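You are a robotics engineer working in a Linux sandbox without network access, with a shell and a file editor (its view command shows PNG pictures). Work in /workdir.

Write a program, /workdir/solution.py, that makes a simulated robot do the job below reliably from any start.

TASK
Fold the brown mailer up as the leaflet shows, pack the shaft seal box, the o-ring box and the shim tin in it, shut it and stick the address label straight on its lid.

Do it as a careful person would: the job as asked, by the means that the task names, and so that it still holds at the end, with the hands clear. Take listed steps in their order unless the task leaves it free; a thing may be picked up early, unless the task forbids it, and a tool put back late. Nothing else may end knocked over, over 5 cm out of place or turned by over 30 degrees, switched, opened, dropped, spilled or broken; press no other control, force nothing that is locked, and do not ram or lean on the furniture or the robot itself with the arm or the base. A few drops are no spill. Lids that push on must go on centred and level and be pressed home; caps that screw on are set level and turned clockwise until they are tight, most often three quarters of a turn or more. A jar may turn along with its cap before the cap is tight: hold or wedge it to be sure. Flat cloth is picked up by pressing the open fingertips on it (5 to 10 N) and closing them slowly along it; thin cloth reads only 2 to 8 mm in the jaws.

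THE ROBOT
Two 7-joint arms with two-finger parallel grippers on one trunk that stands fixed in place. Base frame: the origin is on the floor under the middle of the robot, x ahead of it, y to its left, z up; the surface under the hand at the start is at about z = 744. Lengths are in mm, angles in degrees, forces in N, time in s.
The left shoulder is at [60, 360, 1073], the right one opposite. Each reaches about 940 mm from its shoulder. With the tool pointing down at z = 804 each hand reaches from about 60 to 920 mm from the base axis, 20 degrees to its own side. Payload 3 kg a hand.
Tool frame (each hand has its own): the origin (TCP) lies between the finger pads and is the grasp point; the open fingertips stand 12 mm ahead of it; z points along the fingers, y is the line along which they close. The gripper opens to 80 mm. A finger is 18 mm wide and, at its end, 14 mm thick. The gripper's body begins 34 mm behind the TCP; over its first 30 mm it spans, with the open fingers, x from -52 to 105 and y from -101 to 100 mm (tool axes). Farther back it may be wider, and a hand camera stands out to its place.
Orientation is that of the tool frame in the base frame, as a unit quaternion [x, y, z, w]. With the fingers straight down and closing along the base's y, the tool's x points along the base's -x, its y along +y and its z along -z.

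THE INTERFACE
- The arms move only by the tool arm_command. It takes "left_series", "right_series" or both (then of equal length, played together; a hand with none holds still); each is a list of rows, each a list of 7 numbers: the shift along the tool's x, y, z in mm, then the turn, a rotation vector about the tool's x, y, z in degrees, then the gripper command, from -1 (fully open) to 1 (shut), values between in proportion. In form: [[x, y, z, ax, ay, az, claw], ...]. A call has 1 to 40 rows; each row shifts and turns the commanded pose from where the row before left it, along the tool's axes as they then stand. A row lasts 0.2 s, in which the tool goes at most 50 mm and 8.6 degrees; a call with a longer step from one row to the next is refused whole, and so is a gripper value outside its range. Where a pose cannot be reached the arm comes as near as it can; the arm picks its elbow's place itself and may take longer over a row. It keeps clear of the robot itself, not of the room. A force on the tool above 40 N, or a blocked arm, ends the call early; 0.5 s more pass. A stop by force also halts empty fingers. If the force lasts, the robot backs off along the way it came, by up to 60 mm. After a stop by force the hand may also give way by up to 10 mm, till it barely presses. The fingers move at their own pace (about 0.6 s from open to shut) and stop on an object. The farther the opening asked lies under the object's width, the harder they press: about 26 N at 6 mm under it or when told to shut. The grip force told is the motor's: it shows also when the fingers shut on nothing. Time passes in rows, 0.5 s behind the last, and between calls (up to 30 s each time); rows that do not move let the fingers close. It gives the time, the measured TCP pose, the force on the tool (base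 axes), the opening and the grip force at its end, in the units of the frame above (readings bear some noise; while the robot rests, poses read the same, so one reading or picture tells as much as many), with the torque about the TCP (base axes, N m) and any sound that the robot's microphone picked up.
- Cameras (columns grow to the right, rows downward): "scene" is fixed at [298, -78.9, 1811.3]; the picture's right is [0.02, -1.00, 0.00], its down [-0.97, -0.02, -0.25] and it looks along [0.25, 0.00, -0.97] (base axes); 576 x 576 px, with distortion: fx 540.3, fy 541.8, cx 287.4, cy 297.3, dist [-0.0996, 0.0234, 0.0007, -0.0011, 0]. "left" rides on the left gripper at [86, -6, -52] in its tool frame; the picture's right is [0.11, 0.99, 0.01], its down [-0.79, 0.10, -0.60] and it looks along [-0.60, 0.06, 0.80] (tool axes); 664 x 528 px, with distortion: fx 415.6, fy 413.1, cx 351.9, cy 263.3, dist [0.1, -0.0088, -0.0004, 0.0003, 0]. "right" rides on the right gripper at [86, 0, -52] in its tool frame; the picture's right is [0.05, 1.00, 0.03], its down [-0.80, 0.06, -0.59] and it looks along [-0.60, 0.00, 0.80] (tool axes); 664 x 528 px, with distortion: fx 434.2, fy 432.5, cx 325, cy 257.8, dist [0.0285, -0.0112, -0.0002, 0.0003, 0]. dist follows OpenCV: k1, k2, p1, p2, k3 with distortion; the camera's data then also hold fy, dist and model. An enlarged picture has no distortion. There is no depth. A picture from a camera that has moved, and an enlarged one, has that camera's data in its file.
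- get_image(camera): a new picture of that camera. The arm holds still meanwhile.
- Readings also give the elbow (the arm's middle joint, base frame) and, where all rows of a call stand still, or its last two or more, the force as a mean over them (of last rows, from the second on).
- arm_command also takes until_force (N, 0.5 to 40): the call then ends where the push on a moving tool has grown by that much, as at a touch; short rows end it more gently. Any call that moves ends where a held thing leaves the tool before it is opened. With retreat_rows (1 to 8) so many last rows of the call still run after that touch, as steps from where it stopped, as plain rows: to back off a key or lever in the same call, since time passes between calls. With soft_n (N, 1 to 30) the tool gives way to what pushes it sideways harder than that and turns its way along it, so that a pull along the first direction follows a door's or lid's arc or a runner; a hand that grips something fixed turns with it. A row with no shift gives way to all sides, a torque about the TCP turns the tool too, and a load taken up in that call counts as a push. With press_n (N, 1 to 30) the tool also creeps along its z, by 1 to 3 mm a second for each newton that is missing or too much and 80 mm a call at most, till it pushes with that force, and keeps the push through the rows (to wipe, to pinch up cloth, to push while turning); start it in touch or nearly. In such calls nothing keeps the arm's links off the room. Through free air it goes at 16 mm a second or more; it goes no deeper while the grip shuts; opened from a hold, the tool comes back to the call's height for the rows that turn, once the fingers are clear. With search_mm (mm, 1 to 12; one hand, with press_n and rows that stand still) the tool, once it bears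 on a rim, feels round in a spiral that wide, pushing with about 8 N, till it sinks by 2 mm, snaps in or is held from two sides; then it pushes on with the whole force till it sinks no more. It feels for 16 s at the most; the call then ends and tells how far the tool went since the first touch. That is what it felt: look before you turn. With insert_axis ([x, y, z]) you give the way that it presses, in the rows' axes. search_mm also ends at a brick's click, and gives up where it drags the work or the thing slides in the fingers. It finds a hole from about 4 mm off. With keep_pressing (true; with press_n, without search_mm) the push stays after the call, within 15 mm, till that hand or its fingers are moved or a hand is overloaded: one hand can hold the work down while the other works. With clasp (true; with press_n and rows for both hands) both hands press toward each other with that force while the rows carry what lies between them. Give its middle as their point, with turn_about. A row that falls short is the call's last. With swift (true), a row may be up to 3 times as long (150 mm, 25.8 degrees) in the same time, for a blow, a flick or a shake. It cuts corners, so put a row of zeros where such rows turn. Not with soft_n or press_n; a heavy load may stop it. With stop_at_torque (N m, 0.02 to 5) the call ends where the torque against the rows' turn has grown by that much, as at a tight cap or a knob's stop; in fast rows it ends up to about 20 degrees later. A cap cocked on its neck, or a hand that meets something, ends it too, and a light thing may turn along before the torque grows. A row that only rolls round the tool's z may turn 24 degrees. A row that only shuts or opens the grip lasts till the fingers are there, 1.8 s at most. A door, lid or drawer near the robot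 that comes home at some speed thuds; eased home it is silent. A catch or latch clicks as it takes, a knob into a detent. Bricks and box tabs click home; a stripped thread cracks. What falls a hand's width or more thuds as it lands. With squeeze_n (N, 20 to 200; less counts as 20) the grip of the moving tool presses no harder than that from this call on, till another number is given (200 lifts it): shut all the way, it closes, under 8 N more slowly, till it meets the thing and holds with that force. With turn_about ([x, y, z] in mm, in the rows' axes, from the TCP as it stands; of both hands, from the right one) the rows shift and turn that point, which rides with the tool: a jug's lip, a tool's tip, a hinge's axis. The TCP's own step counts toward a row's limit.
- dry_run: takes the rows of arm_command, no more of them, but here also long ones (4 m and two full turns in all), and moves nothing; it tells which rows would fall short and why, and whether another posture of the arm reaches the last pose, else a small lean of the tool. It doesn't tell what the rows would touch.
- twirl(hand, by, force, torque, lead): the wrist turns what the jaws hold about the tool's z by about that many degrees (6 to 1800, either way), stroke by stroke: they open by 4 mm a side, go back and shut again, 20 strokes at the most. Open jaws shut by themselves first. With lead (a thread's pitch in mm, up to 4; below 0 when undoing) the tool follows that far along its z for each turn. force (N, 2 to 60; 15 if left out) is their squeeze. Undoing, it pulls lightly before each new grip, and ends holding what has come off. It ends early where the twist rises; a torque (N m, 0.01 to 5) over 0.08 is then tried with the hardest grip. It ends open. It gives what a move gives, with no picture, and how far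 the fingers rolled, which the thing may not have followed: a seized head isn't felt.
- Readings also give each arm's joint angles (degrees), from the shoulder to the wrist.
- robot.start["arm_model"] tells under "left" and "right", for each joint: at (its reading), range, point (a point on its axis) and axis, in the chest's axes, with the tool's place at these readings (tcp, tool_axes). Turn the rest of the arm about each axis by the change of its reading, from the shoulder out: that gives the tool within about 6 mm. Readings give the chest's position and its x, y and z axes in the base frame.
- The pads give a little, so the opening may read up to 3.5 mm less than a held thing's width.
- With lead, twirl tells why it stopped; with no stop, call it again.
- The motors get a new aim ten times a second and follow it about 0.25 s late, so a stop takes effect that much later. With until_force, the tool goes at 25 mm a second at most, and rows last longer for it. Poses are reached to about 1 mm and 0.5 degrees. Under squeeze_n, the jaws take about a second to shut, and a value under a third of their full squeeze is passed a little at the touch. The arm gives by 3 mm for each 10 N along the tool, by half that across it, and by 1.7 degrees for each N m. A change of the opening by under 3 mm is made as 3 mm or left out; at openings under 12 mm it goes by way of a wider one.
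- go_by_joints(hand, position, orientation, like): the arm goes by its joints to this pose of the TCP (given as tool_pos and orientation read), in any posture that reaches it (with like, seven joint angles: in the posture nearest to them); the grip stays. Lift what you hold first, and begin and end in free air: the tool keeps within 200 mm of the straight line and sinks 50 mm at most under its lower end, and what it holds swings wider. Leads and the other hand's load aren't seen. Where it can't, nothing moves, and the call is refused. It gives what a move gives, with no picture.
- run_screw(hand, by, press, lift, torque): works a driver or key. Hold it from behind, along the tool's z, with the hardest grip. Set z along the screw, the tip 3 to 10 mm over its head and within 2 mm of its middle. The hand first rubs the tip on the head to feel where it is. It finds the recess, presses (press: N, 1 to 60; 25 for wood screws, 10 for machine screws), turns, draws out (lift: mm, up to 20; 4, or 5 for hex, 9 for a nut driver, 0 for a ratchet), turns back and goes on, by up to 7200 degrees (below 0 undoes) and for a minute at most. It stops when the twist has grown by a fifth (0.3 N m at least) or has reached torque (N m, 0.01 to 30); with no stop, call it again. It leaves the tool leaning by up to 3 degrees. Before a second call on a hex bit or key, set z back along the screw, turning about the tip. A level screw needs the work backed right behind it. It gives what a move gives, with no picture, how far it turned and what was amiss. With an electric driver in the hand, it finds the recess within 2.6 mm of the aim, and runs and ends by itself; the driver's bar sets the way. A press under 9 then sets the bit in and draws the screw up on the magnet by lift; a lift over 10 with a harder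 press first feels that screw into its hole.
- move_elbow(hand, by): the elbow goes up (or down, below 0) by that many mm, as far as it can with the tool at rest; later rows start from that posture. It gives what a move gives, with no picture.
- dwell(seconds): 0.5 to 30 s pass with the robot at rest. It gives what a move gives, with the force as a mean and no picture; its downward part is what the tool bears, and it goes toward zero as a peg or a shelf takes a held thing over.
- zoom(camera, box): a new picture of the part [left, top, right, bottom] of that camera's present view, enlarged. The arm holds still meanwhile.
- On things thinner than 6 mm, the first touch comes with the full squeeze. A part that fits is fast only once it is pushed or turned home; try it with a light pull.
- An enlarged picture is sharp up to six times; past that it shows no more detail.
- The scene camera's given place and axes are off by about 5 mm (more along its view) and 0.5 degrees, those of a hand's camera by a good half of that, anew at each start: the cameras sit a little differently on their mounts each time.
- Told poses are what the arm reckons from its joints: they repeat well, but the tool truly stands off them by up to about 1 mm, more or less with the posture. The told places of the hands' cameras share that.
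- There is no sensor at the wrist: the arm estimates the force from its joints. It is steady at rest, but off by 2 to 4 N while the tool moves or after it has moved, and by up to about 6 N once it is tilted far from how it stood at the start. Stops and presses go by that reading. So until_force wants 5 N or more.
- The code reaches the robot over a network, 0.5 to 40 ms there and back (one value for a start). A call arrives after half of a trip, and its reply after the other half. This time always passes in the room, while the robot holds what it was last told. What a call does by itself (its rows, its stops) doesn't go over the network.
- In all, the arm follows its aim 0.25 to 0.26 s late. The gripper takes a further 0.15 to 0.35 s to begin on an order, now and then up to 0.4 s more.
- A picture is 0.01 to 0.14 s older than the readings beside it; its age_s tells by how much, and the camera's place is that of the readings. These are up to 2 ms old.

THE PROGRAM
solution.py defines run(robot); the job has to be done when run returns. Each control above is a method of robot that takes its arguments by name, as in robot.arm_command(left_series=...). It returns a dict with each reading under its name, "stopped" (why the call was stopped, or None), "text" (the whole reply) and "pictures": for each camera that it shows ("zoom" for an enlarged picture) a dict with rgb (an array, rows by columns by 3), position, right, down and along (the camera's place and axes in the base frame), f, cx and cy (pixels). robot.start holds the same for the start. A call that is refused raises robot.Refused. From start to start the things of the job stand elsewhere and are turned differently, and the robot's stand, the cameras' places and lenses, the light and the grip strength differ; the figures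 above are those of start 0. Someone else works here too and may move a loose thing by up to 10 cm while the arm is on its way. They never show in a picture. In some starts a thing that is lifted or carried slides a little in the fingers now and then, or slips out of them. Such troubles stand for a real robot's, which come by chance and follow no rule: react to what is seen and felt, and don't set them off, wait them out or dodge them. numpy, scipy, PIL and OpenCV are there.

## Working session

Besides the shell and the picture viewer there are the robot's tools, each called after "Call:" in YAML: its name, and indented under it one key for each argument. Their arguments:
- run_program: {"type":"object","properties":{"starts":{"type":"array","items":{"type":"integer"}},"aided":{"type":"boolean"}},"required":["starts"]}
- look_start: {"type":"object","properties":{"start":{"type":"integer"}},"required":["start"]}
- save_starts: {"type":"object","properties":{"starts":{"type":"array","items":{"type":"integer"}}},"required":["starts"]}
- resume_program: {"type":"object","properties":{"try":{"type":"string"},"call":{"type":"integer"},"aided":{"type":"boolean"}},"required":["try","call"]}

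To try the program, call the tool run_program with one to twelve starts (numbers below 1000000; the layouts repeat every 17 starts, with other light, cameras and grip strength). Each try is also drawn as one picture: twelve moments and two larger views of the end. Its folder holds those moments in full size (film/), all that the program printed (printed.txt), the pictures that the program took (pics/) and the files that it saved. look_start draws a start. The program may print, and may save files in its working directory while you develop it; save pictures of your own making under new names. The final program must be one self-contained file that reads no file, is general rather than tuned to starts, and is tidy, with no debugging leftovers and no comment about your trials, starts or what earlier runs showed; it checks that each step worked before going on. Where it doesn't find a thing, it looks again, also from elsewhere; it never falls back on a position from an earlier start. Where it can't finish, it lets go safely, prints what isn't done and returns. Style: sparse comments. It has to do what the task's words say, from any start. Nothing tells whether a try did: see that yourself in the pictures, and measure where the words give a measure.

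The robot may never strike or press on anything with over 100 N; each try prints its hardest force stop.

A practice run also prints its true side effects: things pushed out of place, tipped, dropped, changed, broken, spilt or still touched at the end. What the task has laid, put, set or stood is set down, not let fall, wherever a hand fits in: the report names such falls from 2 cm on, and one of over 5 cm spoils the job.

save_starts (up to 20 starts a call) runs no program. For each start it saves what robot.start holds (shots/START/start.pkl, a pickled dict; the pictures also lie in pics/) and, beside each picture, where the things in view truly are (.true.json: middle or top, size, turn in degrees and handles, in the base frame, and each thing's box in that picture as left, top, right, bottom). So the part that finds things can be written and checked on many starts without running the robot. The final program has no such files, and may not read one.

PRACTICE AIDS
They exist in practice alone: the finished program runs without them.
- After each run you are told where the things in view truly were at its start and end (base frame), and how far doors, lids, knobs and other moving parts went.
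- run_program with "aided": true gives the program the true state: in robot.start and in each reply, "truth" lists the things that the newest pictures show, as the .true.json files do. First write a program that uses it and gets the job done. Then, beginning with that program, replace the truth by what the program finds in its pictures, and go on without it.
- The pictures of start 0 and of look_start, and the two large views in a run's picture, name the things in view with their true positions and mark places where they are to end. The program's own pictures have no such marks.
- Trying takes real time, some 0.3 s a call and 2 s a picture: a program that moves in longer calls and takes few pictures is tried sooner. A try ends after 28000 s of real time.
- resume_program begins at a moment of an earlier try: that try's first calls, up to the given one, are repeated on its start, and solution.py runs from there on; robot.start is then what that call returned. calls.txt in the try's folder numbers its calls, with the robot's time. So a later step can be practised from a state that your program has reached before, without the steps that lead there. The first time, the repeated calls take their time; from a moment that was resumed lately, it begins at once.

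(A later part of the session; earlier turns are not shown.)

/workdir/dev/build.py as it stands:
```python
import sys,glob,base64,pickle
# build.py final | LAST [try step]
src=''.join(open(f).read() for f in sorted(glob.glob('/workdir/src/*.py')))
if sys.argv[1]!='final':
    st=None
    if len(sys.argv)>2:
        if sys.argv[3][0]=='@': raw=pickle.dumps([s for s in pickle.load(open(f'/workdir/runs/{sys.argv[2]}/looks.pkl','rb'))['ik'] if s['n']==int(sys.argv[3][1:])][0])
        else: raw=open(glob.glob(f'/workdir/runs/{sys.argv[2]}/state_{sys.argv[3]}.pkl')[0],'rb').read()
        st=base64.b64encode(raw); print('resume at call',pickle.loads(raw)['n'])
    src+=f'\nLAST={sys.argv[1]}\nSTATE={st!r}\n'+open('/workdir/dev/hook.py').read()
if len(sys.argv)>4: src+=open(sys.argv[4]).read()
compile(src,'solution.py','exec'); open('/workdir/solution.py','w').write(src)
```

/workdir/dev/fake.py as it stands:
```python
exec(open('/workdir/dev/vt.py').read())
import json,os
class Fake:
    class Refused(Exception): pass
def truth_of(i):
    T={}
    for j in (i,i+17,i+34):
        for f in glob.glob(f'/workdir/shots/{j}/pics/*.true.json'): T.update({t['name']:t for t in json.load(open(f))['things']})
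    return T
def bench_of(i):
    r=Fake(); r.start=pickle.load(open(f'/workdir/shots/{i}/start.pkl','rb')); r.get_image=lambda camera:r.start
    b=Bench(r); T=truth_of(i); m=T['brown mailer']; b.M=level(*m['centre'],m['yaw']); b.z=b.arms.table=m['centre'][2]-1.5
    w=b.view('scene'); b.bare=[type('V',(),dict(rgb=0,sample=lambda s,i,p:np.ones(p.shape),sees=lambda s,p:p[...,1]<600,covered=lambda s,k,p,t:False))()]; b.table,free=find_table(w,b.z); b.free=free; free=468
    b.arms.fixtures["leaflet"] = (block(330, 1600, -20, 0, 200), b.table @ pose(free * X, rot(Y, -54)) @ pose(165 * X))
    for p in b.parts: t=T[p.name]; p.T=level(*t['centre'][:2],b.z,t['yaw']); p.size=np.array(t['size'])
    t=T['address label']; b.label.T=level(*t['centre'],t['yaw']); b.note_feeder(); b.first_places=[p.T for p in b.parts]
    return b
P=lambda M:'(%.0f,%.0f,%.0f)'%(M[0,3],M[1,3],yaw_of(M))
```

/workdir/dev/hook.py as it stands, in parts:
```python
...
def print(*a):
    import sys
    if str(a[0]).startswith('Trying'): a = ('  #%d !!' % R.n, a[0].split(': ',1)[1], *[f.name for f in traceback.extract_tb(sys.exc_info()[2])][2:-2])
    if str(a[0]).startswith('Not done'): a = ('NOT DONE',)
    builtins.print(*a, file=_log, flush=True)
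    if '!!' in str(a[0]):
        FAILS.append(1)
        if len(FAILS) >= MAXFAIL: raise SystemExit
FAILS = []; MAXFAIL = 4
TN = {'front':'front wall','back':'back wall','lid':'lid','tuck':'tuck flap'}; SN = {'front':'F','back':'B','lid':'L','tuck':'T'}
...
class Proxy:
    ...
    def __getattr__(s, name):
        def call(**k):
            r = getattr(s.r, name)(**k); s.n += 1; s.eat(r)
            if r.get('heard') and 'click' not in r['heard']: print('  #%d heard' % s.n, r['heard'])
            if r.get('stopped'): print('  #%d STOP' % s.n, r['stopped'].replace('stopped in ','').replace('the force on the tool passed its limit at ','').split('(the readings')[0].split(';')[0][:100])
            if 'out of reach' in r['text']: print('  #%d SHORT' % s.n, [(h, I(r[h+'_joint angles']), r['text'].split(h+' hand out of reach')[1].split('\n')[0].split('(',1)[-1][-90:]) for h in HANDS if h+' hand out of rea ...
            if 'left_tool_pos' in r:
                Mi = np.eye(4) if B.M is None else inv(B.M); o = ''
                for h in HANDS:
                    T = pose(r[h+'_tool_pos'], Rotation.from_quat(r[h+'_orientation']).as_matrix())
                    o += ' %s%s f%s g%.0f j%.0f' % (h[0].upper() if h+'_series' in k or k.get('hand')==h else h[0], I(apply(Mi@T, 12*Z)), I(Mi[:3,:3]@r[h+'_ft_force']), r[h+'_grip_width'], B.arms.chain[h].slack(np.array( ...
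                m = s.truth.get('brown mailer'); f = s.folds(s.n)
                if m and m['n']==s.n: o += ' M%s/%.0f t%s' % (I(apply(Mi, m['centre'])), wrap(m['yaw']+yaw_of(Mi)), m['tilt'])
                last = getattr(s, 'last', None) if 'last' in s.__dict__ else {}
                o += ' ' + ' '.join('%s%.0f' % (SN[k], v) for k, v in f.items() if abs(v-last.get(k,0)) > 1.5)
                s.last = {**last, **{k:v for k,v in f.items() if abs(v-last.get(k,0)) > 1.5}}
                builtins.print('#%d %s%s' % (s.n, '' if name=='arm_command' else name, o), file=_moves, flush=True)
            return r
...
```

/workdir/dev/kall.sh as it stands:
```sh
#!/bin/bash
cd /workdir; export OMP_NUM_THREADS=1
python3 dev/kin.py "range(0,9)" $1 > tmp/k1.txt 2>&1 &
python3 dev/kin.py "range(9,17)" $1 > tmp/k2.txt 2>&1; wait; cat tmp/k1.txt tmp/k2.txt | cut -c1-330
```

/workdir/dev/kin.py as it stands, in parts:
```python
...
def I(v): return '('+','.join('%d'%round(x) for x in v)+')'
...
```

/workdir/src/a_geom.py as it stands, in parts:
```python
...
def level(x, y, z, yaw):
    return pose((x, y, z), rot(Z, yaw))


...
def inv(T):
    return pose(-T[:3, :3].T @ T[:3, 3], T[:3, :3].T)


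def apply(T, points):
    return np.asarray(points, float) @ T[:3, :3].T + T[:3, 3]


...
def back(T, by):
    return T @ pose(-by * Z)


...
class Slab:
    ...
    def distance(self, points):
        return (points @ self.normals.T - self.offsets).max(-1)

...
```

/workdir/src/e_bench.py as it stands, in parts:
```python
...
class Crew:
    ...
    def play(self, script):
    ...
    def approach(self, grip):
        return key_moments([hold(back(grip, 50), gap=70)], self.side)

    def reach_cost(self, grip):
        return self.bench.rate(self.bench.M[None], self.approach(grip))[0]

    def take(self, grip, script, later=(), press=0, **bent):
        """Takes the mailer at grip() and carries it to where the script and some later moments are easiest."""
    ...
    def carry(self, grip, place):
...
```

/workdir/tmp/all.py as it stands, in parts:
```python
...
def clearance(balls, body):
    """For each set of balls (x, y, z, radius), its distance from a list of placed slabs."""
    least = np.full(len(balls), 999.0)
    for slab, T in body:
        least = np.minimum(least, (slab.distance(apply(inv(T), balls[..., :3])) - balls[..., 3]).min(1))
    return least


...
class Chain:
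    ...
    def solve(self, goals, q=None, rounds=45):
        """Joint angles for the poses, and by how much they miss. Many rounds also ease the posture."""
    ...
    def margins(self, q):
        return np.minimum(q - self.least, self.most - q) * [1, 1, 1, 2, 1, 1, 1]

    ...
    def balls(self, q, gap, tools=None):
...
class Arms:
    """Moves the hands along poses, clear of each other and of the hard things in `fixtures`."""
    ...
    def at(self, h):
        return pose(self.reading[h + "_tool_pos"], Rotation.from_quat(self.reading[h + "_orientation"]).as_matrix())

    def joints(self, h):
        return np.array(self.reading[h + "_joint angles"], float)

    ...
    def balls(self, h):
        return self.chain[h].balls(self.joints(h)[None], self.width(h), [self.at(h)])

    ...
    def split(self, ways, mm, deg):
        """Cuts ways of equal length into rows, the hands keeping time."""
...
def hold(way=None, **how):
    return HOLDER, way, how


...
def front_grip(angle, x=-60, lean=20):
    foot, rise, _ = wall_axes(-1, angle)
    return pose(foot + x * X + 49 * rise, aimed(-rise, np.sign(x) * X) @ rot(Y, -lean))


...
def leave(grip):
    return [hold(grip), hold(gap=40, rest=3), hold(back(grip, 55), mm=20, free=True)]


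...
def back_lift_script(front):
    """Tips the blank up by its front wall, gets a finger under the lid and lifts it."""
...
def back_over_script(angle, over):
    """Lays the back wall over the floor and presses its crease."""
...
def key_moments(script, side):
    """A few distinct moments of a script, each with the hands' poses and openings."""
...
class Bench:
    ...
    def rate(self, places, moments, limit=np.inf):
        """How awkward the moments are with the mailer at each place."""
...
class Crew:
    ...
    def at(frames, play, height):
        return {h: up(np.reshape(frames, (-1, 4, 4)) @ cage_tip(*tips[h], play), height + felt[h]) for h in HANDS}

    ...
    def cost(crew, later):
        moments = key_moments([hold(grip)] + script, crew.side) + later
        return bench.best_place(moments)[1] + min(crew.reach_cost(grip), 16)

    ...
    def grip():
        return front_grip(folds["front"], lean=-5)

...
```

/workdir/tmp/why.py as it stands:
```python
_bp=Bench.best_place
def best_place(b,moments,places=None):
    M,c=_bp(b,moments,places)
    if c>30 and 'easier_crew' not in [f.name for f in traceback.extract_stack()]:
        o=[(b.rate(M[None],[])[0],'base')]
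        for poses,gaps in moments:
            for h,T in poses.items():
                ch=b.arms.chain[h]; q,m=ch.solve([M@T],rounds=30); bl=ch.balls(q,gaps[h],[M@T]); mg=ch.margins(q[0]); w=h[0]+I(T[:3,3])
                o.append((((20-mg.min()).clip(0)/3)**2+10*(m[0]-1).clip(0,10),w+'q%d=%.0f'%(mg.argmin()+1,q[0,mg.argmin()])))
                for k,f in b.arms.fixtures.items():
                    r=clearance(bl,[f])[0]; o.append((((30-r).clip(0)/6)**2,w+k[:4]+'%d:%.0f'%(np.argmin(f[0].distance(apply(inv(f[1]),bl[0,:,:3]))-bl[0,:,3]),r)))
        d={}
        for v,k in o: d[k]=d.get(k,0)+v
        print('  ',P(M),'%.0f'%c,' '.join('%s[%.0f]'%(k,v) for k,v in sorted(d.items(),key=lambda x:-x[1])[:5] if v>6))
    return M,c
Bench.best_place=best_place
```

```bash
cd /workdir && export OMP_NUM_THREADS=1 && dev/ed <<'EOF'
@@@
        ways += [[back(start, 50)] + [T for T in way if not np.allclose(T, start)] for way in ways]
===
        ways = [[T for before, T in zip([start] + way, way) if not np.allclose(T, before)] or [goal] for way in ways]
        ways += [[back(start, 50)] + way for way in ways]
EOF
cat > tmp/pre.py <<'EOF'
_pl=Arms.play
def pl(s,paths,o):
    r=_pl(s,paths,o); fr=[f.name for f in traceback.extract_stack()]
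    if 'slide' in fr and 'right' in paths: print(fr[-4:-1],len(paths['right']),I(s.at('right')[:3,3]),I(10*s.at('right')[:2,0]),I(s.joints('right')),I(s.chain['right'].solve([s.aim['right']])[0][0]))
    return r
Arms.play=pl
EOF
PRE="exec(open('tmp/pre.py').read())" V=1 python3 dev/kin.py "[3]" 1
```

```text
['travel', 'go', 'move'] 1 (472,-270,1071) (-2,-9) (-102,62,116,145,-41,62,-37) (-99,69,114,144,-47,67,-32)
['travel', 'go', 'move'] 12 (491,-184,810) (10,-3) (-57,59,73,137,-79,57,-91) (-51,46,66,137,-69,45,-95)
['slide', '<lambda>', 'move'] 4 (496,-185,759) (10,-3) (-52,63,65,133,-85,54,-90) (-43,50,56,134,-75,41,-92)
['raise_front_wall', 'slide', 'move'] 2 (496,-185,761) (10,-3) (-52,63,65,133,-85,54,-90) (-44,50,56,134,-75,41,-92)
['raise_front_wall', 'slide', 'move'] 40 (336,-165,761) (7,-7) (-56,58,67,155,-96,52,-40) (-46,43,60,155,-89,36,-40)
['raise_front_wall', 'slide', 'move'] 30 (238,-87,761) (2,-10) (-40,65,68,157,-100,59,14) (-27,43,61,157,-91,37,16)
['raise_front_wall', 'slide', 'move'] 5 (228,-70,761) (1,-10) (-26,49,64,155,-92,43,24) (-23,44,61,155,-90,37,24)
['raise_front_wall', 'slide', 'move'] 5 (221,-52,761) (0,-10) (-23,51,64,153,-91,44,32) (-18,44,61,153,-88,37,31)
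['raise_front_wall', 'slide', 'move'] 2 (215,-53,762) (0,-10) (-23,50,64,154,-92,44,32) (-18,44,61,154,-89,37,32)
['raise_front_wall', 'slide', 'move'] 2 (215,-53,789) (0,-10) (-28,47,71,156,-86,44,29) (-25,42,69,156,-83,39,28)
['travel', 'go', 'move'] 14 (462,-321,1071) (-2,-9) (-105,74,115,145,-48,73,-37) (-107,71,115,146,-45,70,-39)
['travel', 'go', 'move'] 1 (462,-321,1071) (-2,-9) (-105,74,115,145,-48,73,-37) (-107,71,115,146,-45,70,-39)
['travel', 'go', 'move'] 11 (481,-272,940) (-10,1) (-100,38,101,154,-57,34,56) (-96,51,98,152,-69,46,63)
['travel', 'go', 'move'] 4 (488,-254,893) (-8,6) (-82,44,88,149,-72,43,100) (-82,39,87,149,-68,39,98)
['travel', 'go', 'move'] 1 (490,-250,881) (-7,7) (-76,28,82,149,-58,30,100) (-76,28,82,149,-58,30,100)
['travel', 'go', 'move'] 2 (492,-245,869) (-6,8) (-67,23,74,149,-52,27,105) (-66,20,73,149,-48,25,102)
['travel', 'go', 'move'] 1 (492,-243,863) (-5,8) (-60,18,68,149,-44,24,104) (-60,18,68,149,-44,24,104)
['travel', 'go', 'move'] 1 (493,-241,857) (-5,9) (-52,16,62,149,-40,22,105) (-52,16,61,149,-40,22,105)
['travel', 'go', 'move'] 1 (494,-238,851) (-4,9) (-45,16,55,148,-37,22,107) (-44,15,54,148,-36,21,106)
['travel', 'go', 'move'] 1 (495,-236,845) (-4,9) (-36,14,47,148,-32,21,108) (-36,14,47,148,-32,21,108)
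['travel', 'go', 'move'] 1 (496,-234,839) (-3,10) (-27,14,39,147,-28,20,109) (-27,14,39,147,-28,20,109)
['travel', 'go', 'move'] 1 (497,-232,833) (-2,10) (-18,14,31,147,-23,20,109) (-19,14,32,147,-24,20,110)
['travel', 'go', 'move'] 1 (498,-229,827) (-2,10) (-16,15,29,146,-24,20,114) (-11,14,24,146,-20,19,111)
['travel', 'go', 'move'] 1 (498,-227,821) (-1,10) (-3,15,17,146,-15,19,111) (-3,15,18,146,-15,19,112)
['travel', 'go', 'move'] 1 (499,-225,815) (0,10) (-2,16,16,145,-14,19,115) (4,16,12,145,-10,19,112)
['travel', 'go', 'move'] 1 (500,-223,809) (0,10) (11,17,5,144,-4,19,112) (10,17,6,144,-5,19,112)
['slide', '<lambda>', 'move'] 4 (502,-218,759) (0,10) (13,26,3,142,-6,13,113) (19,26,-1,142,2,13,107)
['raise_front_wall', 'slide', 'move'] 2 (502,-218,761) (0,10) (17,25,1,142,-1,13,110) (19,25,-1,142,2,13,108)
['raise_front_wall', 'slide', 'move'] 4 (500,-207,761) (0,10) (19,25,0,141,-1,13,112) (22,25,-2,141,4,13,108)
['raise_front_wall', 'slide', 'move'] 6 (494,-197,761) (1,10) (17,25,2,142,-4,13,119) (28,25,-6,142,11,13,108)
['raise_front_wall', 'slide', 'move'] 5 (481,-192,761) (2,10) (24,24,-1,144,3,12,119) (35,25,-9,143,18,13,109)
['raise_front_wall', 'slide', 'move'] 4 (466,-189,761) (3,10) (37,24,-10,145,21,12,113) (-47,49,58,139,-79,41,-180)
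['raise_front_wall', 'slide', 'move'] 6 (443,-188,761) (4,9) (43,23,-13,148,29,10,114) (-48,48,59,142,-80,40,-171)
['raise_front_wall', 'slide', 'move'] 6 (418,-188,761) (5,9) (51,22,-17,151,40,10,114) (-49,46,59,146,-83,39,-161)
['raise_front_wall', 'slide', 'move'] 6 (393,-189,761) (6,8) (57,21,-19,154,49,9,115) (-50,45,60,149,-85,38,-151)
['raise_front_wall', 'slide', 'move'] 12 (342,-197,761) (7,7) (62,19,-17,159,65,6,117) (-53,42,61,156,-91,36,-133)
['raise_front_wall', 'slide', 'move'] 4 (327,-201,761) (8,7) (61,18,-14,161,70,5,117) (-54,41,61,159,-93,35,-128)
['raise_front_wall', 'slide', 'move'] 2 (324,-206,762) (8,7) (60,18,-13,161,72,4,115) (-55,41,61,159,-93,35,-128)
['raise_front_wall', 'slide', 'move'] 1 (324,-206,775) (8,7) (80,16,-32,163,70,9,119) (-60,41,66,161,-90,37,-131)
['raise_front_wall', 'slide', 'move'] 1 (324,-206,789) (7,7) (102,17,-54,164,69,15,119) (-65,42,72,162,-88,39,-133)
3 t103 e28 JJ.1 c8(363,58,-106) c6(351,-67,-86)aFAIL an arm has no room to move [('raise_front_wall', 1624), ('slide', 1604), ('stand_back', 1225), ('travel', 1330)]stand3Tl(-275,143,322)r(95,-249,-52)
```

```bash
cd /workdir && export OMP_NUM_THREADS=1 && dev/ed <<'EOF'
@@@
[-180, 0, -180, 42, -180, 0, -360])
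===
[-180, 0, -180, 42, -180, 0, -165])
EOF
(PRE="exec(open('tmp/why.py').read())" python3 dev/kin.py "[3]" > tmp/k1.txt &  SEED=1 python3 dev/kin.py "[3,4]" 4 > tmp/k2.txt; wait); cat tmp/k1.txt tmp/k2.txt | cut -c1-230
```

```text
   (440,310,-90) 58 l(-49,-153,147)q4=160[31] base[13] l(-61,-26,185)q4=156[8]
3 t820 e58 JJ.1a.2 c213(410,-20,-90) c217(410,-20,-90) c234(410,310,-105) c58(440,310,-90) c58(440,310,-90)aa LEFT-15 J
    sl l(-55,-85,100) z(-1,3) q(-122,42,96,173,-99,39,-24) M(440,310,-90).3a
    sl lT(-129,-22,156) z(4,0) q(-95,52,93,161,-65,36,-21) M(465,105,-75).4.5.6.7.8a.9a.10a.11.12.13
3 t524 e39 JJ.1a
    sl lT(-160,-81,61) z(0,0) q(-50,44,78,162,-82,43,24) M(373,-27,-80).2 c213(410,-20,-90) c217(410,-20,-90) c234(410,310,-105) c58(440,310,-90) c58(440,310,-90)aa LEFT-15 J
    sl l(-55,-86,100) z(-1,3) q(-122,41,96,173,-100,38,-24) M(440,310,-90).3a
    sl lT(-131,-27,156) z(4,0) q(-95,50,93,161,-64,34,-20) M(468,99,-76).4
4 t410 e24 JJ.1.2 c160(410,-50,-90) c186(410,-20,-90) c212(410,280,-90) c155(410,310,-90) c160(410,-50,-90)
    sl r(61,-26,185) z(-6,0) q(-77,53,86,160,-60,20,-38) M(409,-53,-90).3aa
    sl lT(-75,-60,233) z(3,0) q(-86,50,113,163,-65,39,22) M(440,75,-59).4a
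```

```bash
cd /workdir && export OMP_NUM_THREADS=1 && cat > tmp/w2.py <<'EOF'
exec(open('/workdir/dev/kin.py').read().split("if __name__")[0])
def why(b,M,moments):
    o=[(b.rate(M[None],[])[0],'base')]
    for poses,gaps in moments:
        for h,T in poses.items():
            ch=b.arms.chain[h]; q,m=ch.solve([M@T],rounds=30); bl=ch.balls(q,gaps[h],[M@T]); mg=ch.margins(q[0]); w=h[0]+I(T[:3,3])
            o.append((((20-mg.min()).clip(0)/3)**2+10*(m[0]-1).clip(0,10),w+'q%d=%.0f'%(mg.argmin()+1,q[0,mg.argmin()])))
            for k,f in b.arms.fixtures.items():
                r=clearance(bl,[f])[0]
                if k!='label': o.append((((30-r).clip(0)/6)**2,w+k[:4]+'%d:%.0f'%(np.argmin(f[0].distance(apply(inv(f[1]),bl[0,:,:3]))-bl[0,:,3]),r)))
    d={}
    for v,k in o: d[k]=d.get(k,0)+v
    print('  ',P(M),'%.0f'%sum(d.values()),' '.join('%s[%.0f]'%(k,v) for k,v in sorted(d.items(),key=lambda x:-x[1])[:4] if v>6))
if __name__=='__main__':
  for i,x in ((3,425),(4,410)):
    b=bench_of(i)
    for name,s in (('lift',[hold(front_grip(75,lean=-5))]+back_lift_script(75)),('over',back_over_script(42,156))):
        for side in (1,-1):
            print(i,name,side)
            for y in (20,80,140): why(b,level(x,y,b.z+1.5,-90),key_moments(s,side))
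EOF
python3 tmp/w2.py
```

```text
3 lift 1
   (425,20,-90) 184 r(96,264,74)leaf6:-2[58] l(-45,-12,8)q7=108[49] base[32] r(46,239,74)feed40:18[12]
   (425,80,-90) 166 l(-80,-72,92)q4=162[45] r(96,264,74)leaf6:2[43] l(-45,-12,8)q7=105[27] base[24]
   (425,140,-90) 288 l(-80,-72,92)q4=167[94] l(-60,-72,47)q4=160[94] r(96,264,74)leaf6:7[29] l(-80,-40,142)q4=158[19]
3 lift -1
   (425,20,-90) 91 r(45,-12,8)q7=108[50] base[32]
   (425,80,-90) 84 r(45,-12,8)q7=106[37] base[24] l(-61,-26,185)q4=159[20]
   (425,140,-90) 79 l(-61,-26,185)q4=161[40] r(45,-12,8)q7=105[21] base[16]
3 over 1
   (425,20,-90) 32 base[32]
   (425,80,-90) 33 base[24] l(-190,0,114)q4=155[9]
   (425,140,-90) 40 l(-190,0,114)q4=156[24] base[16]
3 over -1
   (425,20,-90) 32 base[32]
   (425,80,-90) 31 base[24] l(-49,-153,147)q4=156[8]
   (425,140,-90) 48 l(-49,-153,147)q4=160[31] base[16]
4 lift 1
   (410,20,-90) 172 l(-45,-12,8)q7=111[96] r(46,239,74)feed40:9[37] l(-80,-72,92)q4=157[11] r(96,264,74)feed40:16[11]
   (410,80,-90) 166 l(-80,-72,92)q4=163[49] l(-45,-12,8)q7=108[48] l(-60,-72,47)q4=156[20] r(96,264,74)feed40:13[17]
   (410,140,-90) 310 l(-60,-72,47)q4=161[106] l(-80,-72,92)q4=167[97] l(-80,-40,142)q4=161[35] l(-45,-12,135)q4=158[18]
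4 lift -1
   (410,20,-90) 129 r(45,-12,8)q7=112[107] r(45,-12,40)q7=108[8] l(-61,-26,185)q4=156[7]
   (410,80,-90) 130 r(45,-12,8)q7=110[84] l(-61,-26,185)q4=161[34] r(45,-12,40)q7=106[6]
   (410,140,-90) 121 l(-61,-26,185)q4=164[63] r(45,-12,8)q7=108[48]
4 over 1
   (410,20,-90) 5 
   (410,80,-90) 34 l(-190,0,114)q4=157[31]
   (410,140,-90) 60 l(-190,0,114)q4=158[56]
4 over -1
   (410,20,-90) 2 
   (410,80,-90) 22 l(-49,-153,147)q4=158[18]
   (410,140,-90) 66 l(-49,-153,147)q4=163[51] l(-48,-64,221)q4=157[10]
```

```bash
cd /workdir && export OMP_NUM_THREADS=1 && dev/ed <<'EOF'
@@@
        for poses, gaps in moments:
            alive = cost < cost.min() + limit
...
        return cost

===
        strain = np.zeros(len(places))
        for poses, gaps in moments:
            alive = cost + strain < (cost + strain).min() + limit
            tools = {h: places[alive] @ T for h, T in poses.items()}
            strain[alive] = np.hypot(strain[alive], self.arms.strain(tools, gaps)[0])
            cost[~alive] += limit
        return cost + strain

EOF
grep -n "limit" src/e_bench.py
```

```text
273:    def rate(self, places, moments, limit=np.inf):
281:            alive = cost + strain < (cost + strain).min() + limit
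284:            cost[~alive] += limit
```

```bash
cd /workdir && export OMP_NUM_THREADS=1 && dev/ed <<'EOF'
@@@
        strain = np.zeros(len(places))
...
        return cost + strain

===
        strain, pending = np.zeros(len(places)), np.ones((len(moments), len(places)), bool)
        while (due := pending & (cost + strain < (cost + strain).min() + 12)).any():
            k = due.sum(1).argmax()
            tools = {h: places[due[k]] @ T for h, T in moments[k][0].items()}
            strain[due[k]] = np.hypot(strain[due[k]], self.arms.strain(tools, moments[k][1])[0])
            pending[k] &= ~due[k]
        return cost + strain

@@@
    def rate(self, places, moments, limit=np.inf):
        """How awkward the moments are with the mailer at each place."""
===
    def rate(self, places, moments):
        """How awkward the moments are with the mailer at each place; the worse places are only rated in part."""
@@@
self.rate(places, moments, 25)
===
self.rate(places, moments)
EOF
time dev/kall.sh
```

```text
0 t677 e30 JJ.1.2a.3aa.4.5.6.7.8a.9a.10a.11.12.13
1 t708 e38 J.1aaa
    sl l(-166,-81,40) z(0,0) q(-96,37,65,160,-87,33,6) M(404,222,-105).2 c31(440,40,-90) c34(440,70,-90).3
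    sl lT(-77,-64,211) z(3,0) q(-76,62,102,160,-78,48,14) M(439,44,-73).4.5.6.7.8a.9a.10a.11.12.13
2 t699 e38 J.1.2.3aaa.4a LEFT4 .5.6.7.8a.9a.10a.11.12.13
3 t843 e60 JJ.1a.2 c60(410,40,-90) c60(410,40,-90) c39(410,310,-105) c41(410,40,-75) c39(410,310,-105)aa LEFT-1 J
    miss8 l (-55,-85,100) cam(-10,0) z(-1,3) q(-132,37,95,174,-100,29,-46).3a.4a.5.6.7.8a.9a.10a.11.12.13
4 t702 e44 JJ.1.2 c53(410,10,-90) c53(410,10,-90) c43(410,-20,-90) c43(410,-20,-90) c53(410,10,-90)a.3aa
    sl lT(-81,-60,151) z(3,0) q(-79,42,87,160,-69,25,-5) M(470,97,-76).4.5.6.7.8a.9a.10a.11.12.13
5 t706 e43 JJ.1aaa.2.3.4.5.6.7.8a.9a.10a.11.12.13
6 t706 e29 JJ.1.2a.3aa.4a.5.6.7a.8a.9a.10a.11.12.13
7 t686 e43 JJ.1a.2 c47(500,160,-90) c38(500,160,-90).3.4.5.6.7.8a.9a.10a.11.12.13
8 t708 e40 J.1 c63(423,19,-73)aa.2 c49(470,130,-90) c92(530,190,-105) c45(440,190,-90).3 c37(500,220,-75)a r-0 feeder13l(-63,-61,63)r(214,-11,63) .4.5.6.7.8a.9a.10a.11.12.13
9 t696 e31 J.1aaa.2 c31(440,40,-90) c31(440,40,-90).3a.4.5.6.7.8a.9a.10a.11.12.13
10 t700 e37 JJ.1.2a.3aa.4a.5.6.7.8a.9a.10a.11.12.13
11 t668 e32 JJ.1.2 c46(590,130,-105)aa.3.4.5.6.7.8a.9a.10a.11.12.13
12 t696 e42 JJ.1a.2a.3.4a.5.6.7.8a.9a.10a.11.12.13
13 t681 e28 JJ.1aa r1 label13l(-160,81,10)r(165,-84,10) .2.3a.4.5.6.7.8a.9a.10a.11.12.13
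14 t694 e27 JJ.1a.2.3aa.4.5.6.7a.8a.9a.10a.11.12.13
15 t682 e40 J.1.2 c34(500,100,-90) c38(470,130,-90).3 c32(500,220,-75)aa.4a LEFT10 .5.6.7.8a.9a.10a.11.12.13
16 t657 e30 JJ.1a.2 c61(590,-110,-105) c38(500,310,-105).3.4.5.6.7.8a.9a.10a.11.12.13
real	6m41.271s
user	11m41.080s
sys	0m13.139s
```

```bash
cd /workdir && export OMP_NUM_THREADS=1 && dev/ed <<'EOF'
@@@
        handover = self.reach_cost(grip()) > partner.reach_cost(grip()) + 16
===
        if self.reach_cost(grip()) > partner.reach_cost(grip()) + 16:
            partner.take(grip, [], self.approach(grip()), **bent)
            partner.play(leave(partner.grip))
            bench.doubtful.update({name: (60, 95) for name in bent})
@@@
        if handover:
            partner.carry(grip, place)
            partner.play(leave(partner.grip))
===
EOF
(SEED=0 python3 dev/kin.py "[3,1,16]" 4 > tmp/k1.txt &  SEED=1 python3 dev/kin.py "[3,4,8]" 4 > tmp/k2.txt; wait); cat tmp/k1.txt tmp/k2.txt | cut -c1-230; sed -n '/def take/,/def carry/p' src/e_bench.py; python3 dev/build.py 13
```

```text
3 t555 e47 JJ.1a.2 c60(410,40,-90) c60(410,40,-90) c39(410,310,-105) c41(410,40,-75) c38(410,310,-105)aa LEFT-1 
    sl lT(-294,-114,100) z(-2,-2) q(-90,52,93,161,-71,69,10) M(383,-16,-105).3aa LEFT-3 .4
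1 t421 e25 J.1aaa
    sl l(-166,-81,40) z(0,0) q(-96,37,65,160,-87,33,6) M(404,222,-105).2 c31(440,40,-90) c34(440,70,-90).3
    sl lT(-77,-64,211) z(3,0) q(-76,62,102,160,-78,48,14) M(439,44,-73).4
16 t365 e18 JJ.1a.2 c61(590,-110,-105) c38(500,310,-105).3.4
3 t551 e35 JJ.1a
    sl lT(-160,-81,61) z(0,0) q(-50,44,78,162,-82,43,24) M(373,-27,-80).2 c60(410,40,-90) c60(410,40,-90) c39(410,310,-105) c41(410,40,-75) c38(410,310,-105)aa LEFT-1 
    sl lT(-300,-108,100) z(-2,-2) q(-90,52,93,161,-70,69,10) M(381,-20,-105).3aa LEFT-3 .4
4 t406 e27 JJ.1.2 c53(410,10,-90) c53(410,10,-90) c44(410,-20,-90) c44(410,-20,-90) c53(410,10,-90)a.3aa
    sl lT(-75,-60,213) z(3,0) q(-91,49,105,161,-57,36,-12) M(471,105,-74).4
8 t416 e25 J.1 c63(423,19,-73)aa.2 c48(470,130,-90) c92(530,190,-105) c45(440,190,-90).3 c37(500,220,-75)a r4 feeder13l(-69,-62,63)r(214,-11,63) .4
    def take(self, grip, script, later=(), press=0, **bent):
        """Takes the mailer at grip() and carries it to where the script and some later moments are easiest."""
        bench, partner = self.bench, Crew(self.bench, -self.side)
        if self.reach_cost(grip()) > partner.reach_cost(grip()) + 16:
            partner.take(grip, [], self.approach(grip()), **bent)
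            partner.play(leave(partner.grip))
            bench.doubtful.update({name: (60, 95) for name in bent})
        moments = key_moments([hold(grip(), gap=0)] + script, self.side)
        place, _ = bench.best_place([*moments, *self.approach(grip()), *later])
        bench.clear_for(bench.route(place), moments)
        self.carry(grip, place)
        bench.folds.update(bent)
        self.play([hold(up(self.grip, -press)), LOOK])

    def carry(self, grip, place):
```

```bash
cd /workdir && export OMP_NUM_THREADS=1 && dev/ed <<'EOF'
@@@
                 - 2 * np.allclose(M, self.M) for M in places]
===
                 + max(0, M[1, 3] - 220) / 12 - 2 * np.allclose(M, self.M) for M in places]
EOF
(SEED=0 python3 dev/kin.py "[3]" 4 > tmp/k1.txt &  SEED=1 python3 dev/kin.py "[3]" 4 > tmp/k2.txt; wait); cat tmp/k1.txt tmp/k2.txt | cut -c1-230; sed -i 's/MAXFAIL = 4/MAXFAIL = 6/' dev/hook.py; sed -i "s/if 'out of reach' in r\['text'\]: print/if 'out of reach' in r['text'] and name != 'move_elbow': print/" dev/hook.py; python3 dev/build.py 13 && python3 -c "import solution"
```

```text
3 t498 e49 JJ.1a.2 c60(410,40,-90) c60(410,40,-90) c46(410,10,-90) c41(410,40,-75) c40(410,40,-75)a
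    sl lT(-294,-114,100) z(-2,-2) q(-90,52,93,161,-71,69,10) M(383,-16,-105).3.4
3 t509 e34 JJ.1a
    sl lT(-160,-81,61) z(0,0) q(-50,44,78,162,-82,43,24) M(373,-27,-80).2 c60(410,40,-90) c60(410,40,-90) c46(410,10,-90) c41(410,40,-75) c40(410,40,-75)a
    sl lT(-300,-108,100) z(-2,-2) q(-90,53,92,161,-71,70,10) M(381,-20,-105).3.4a
```

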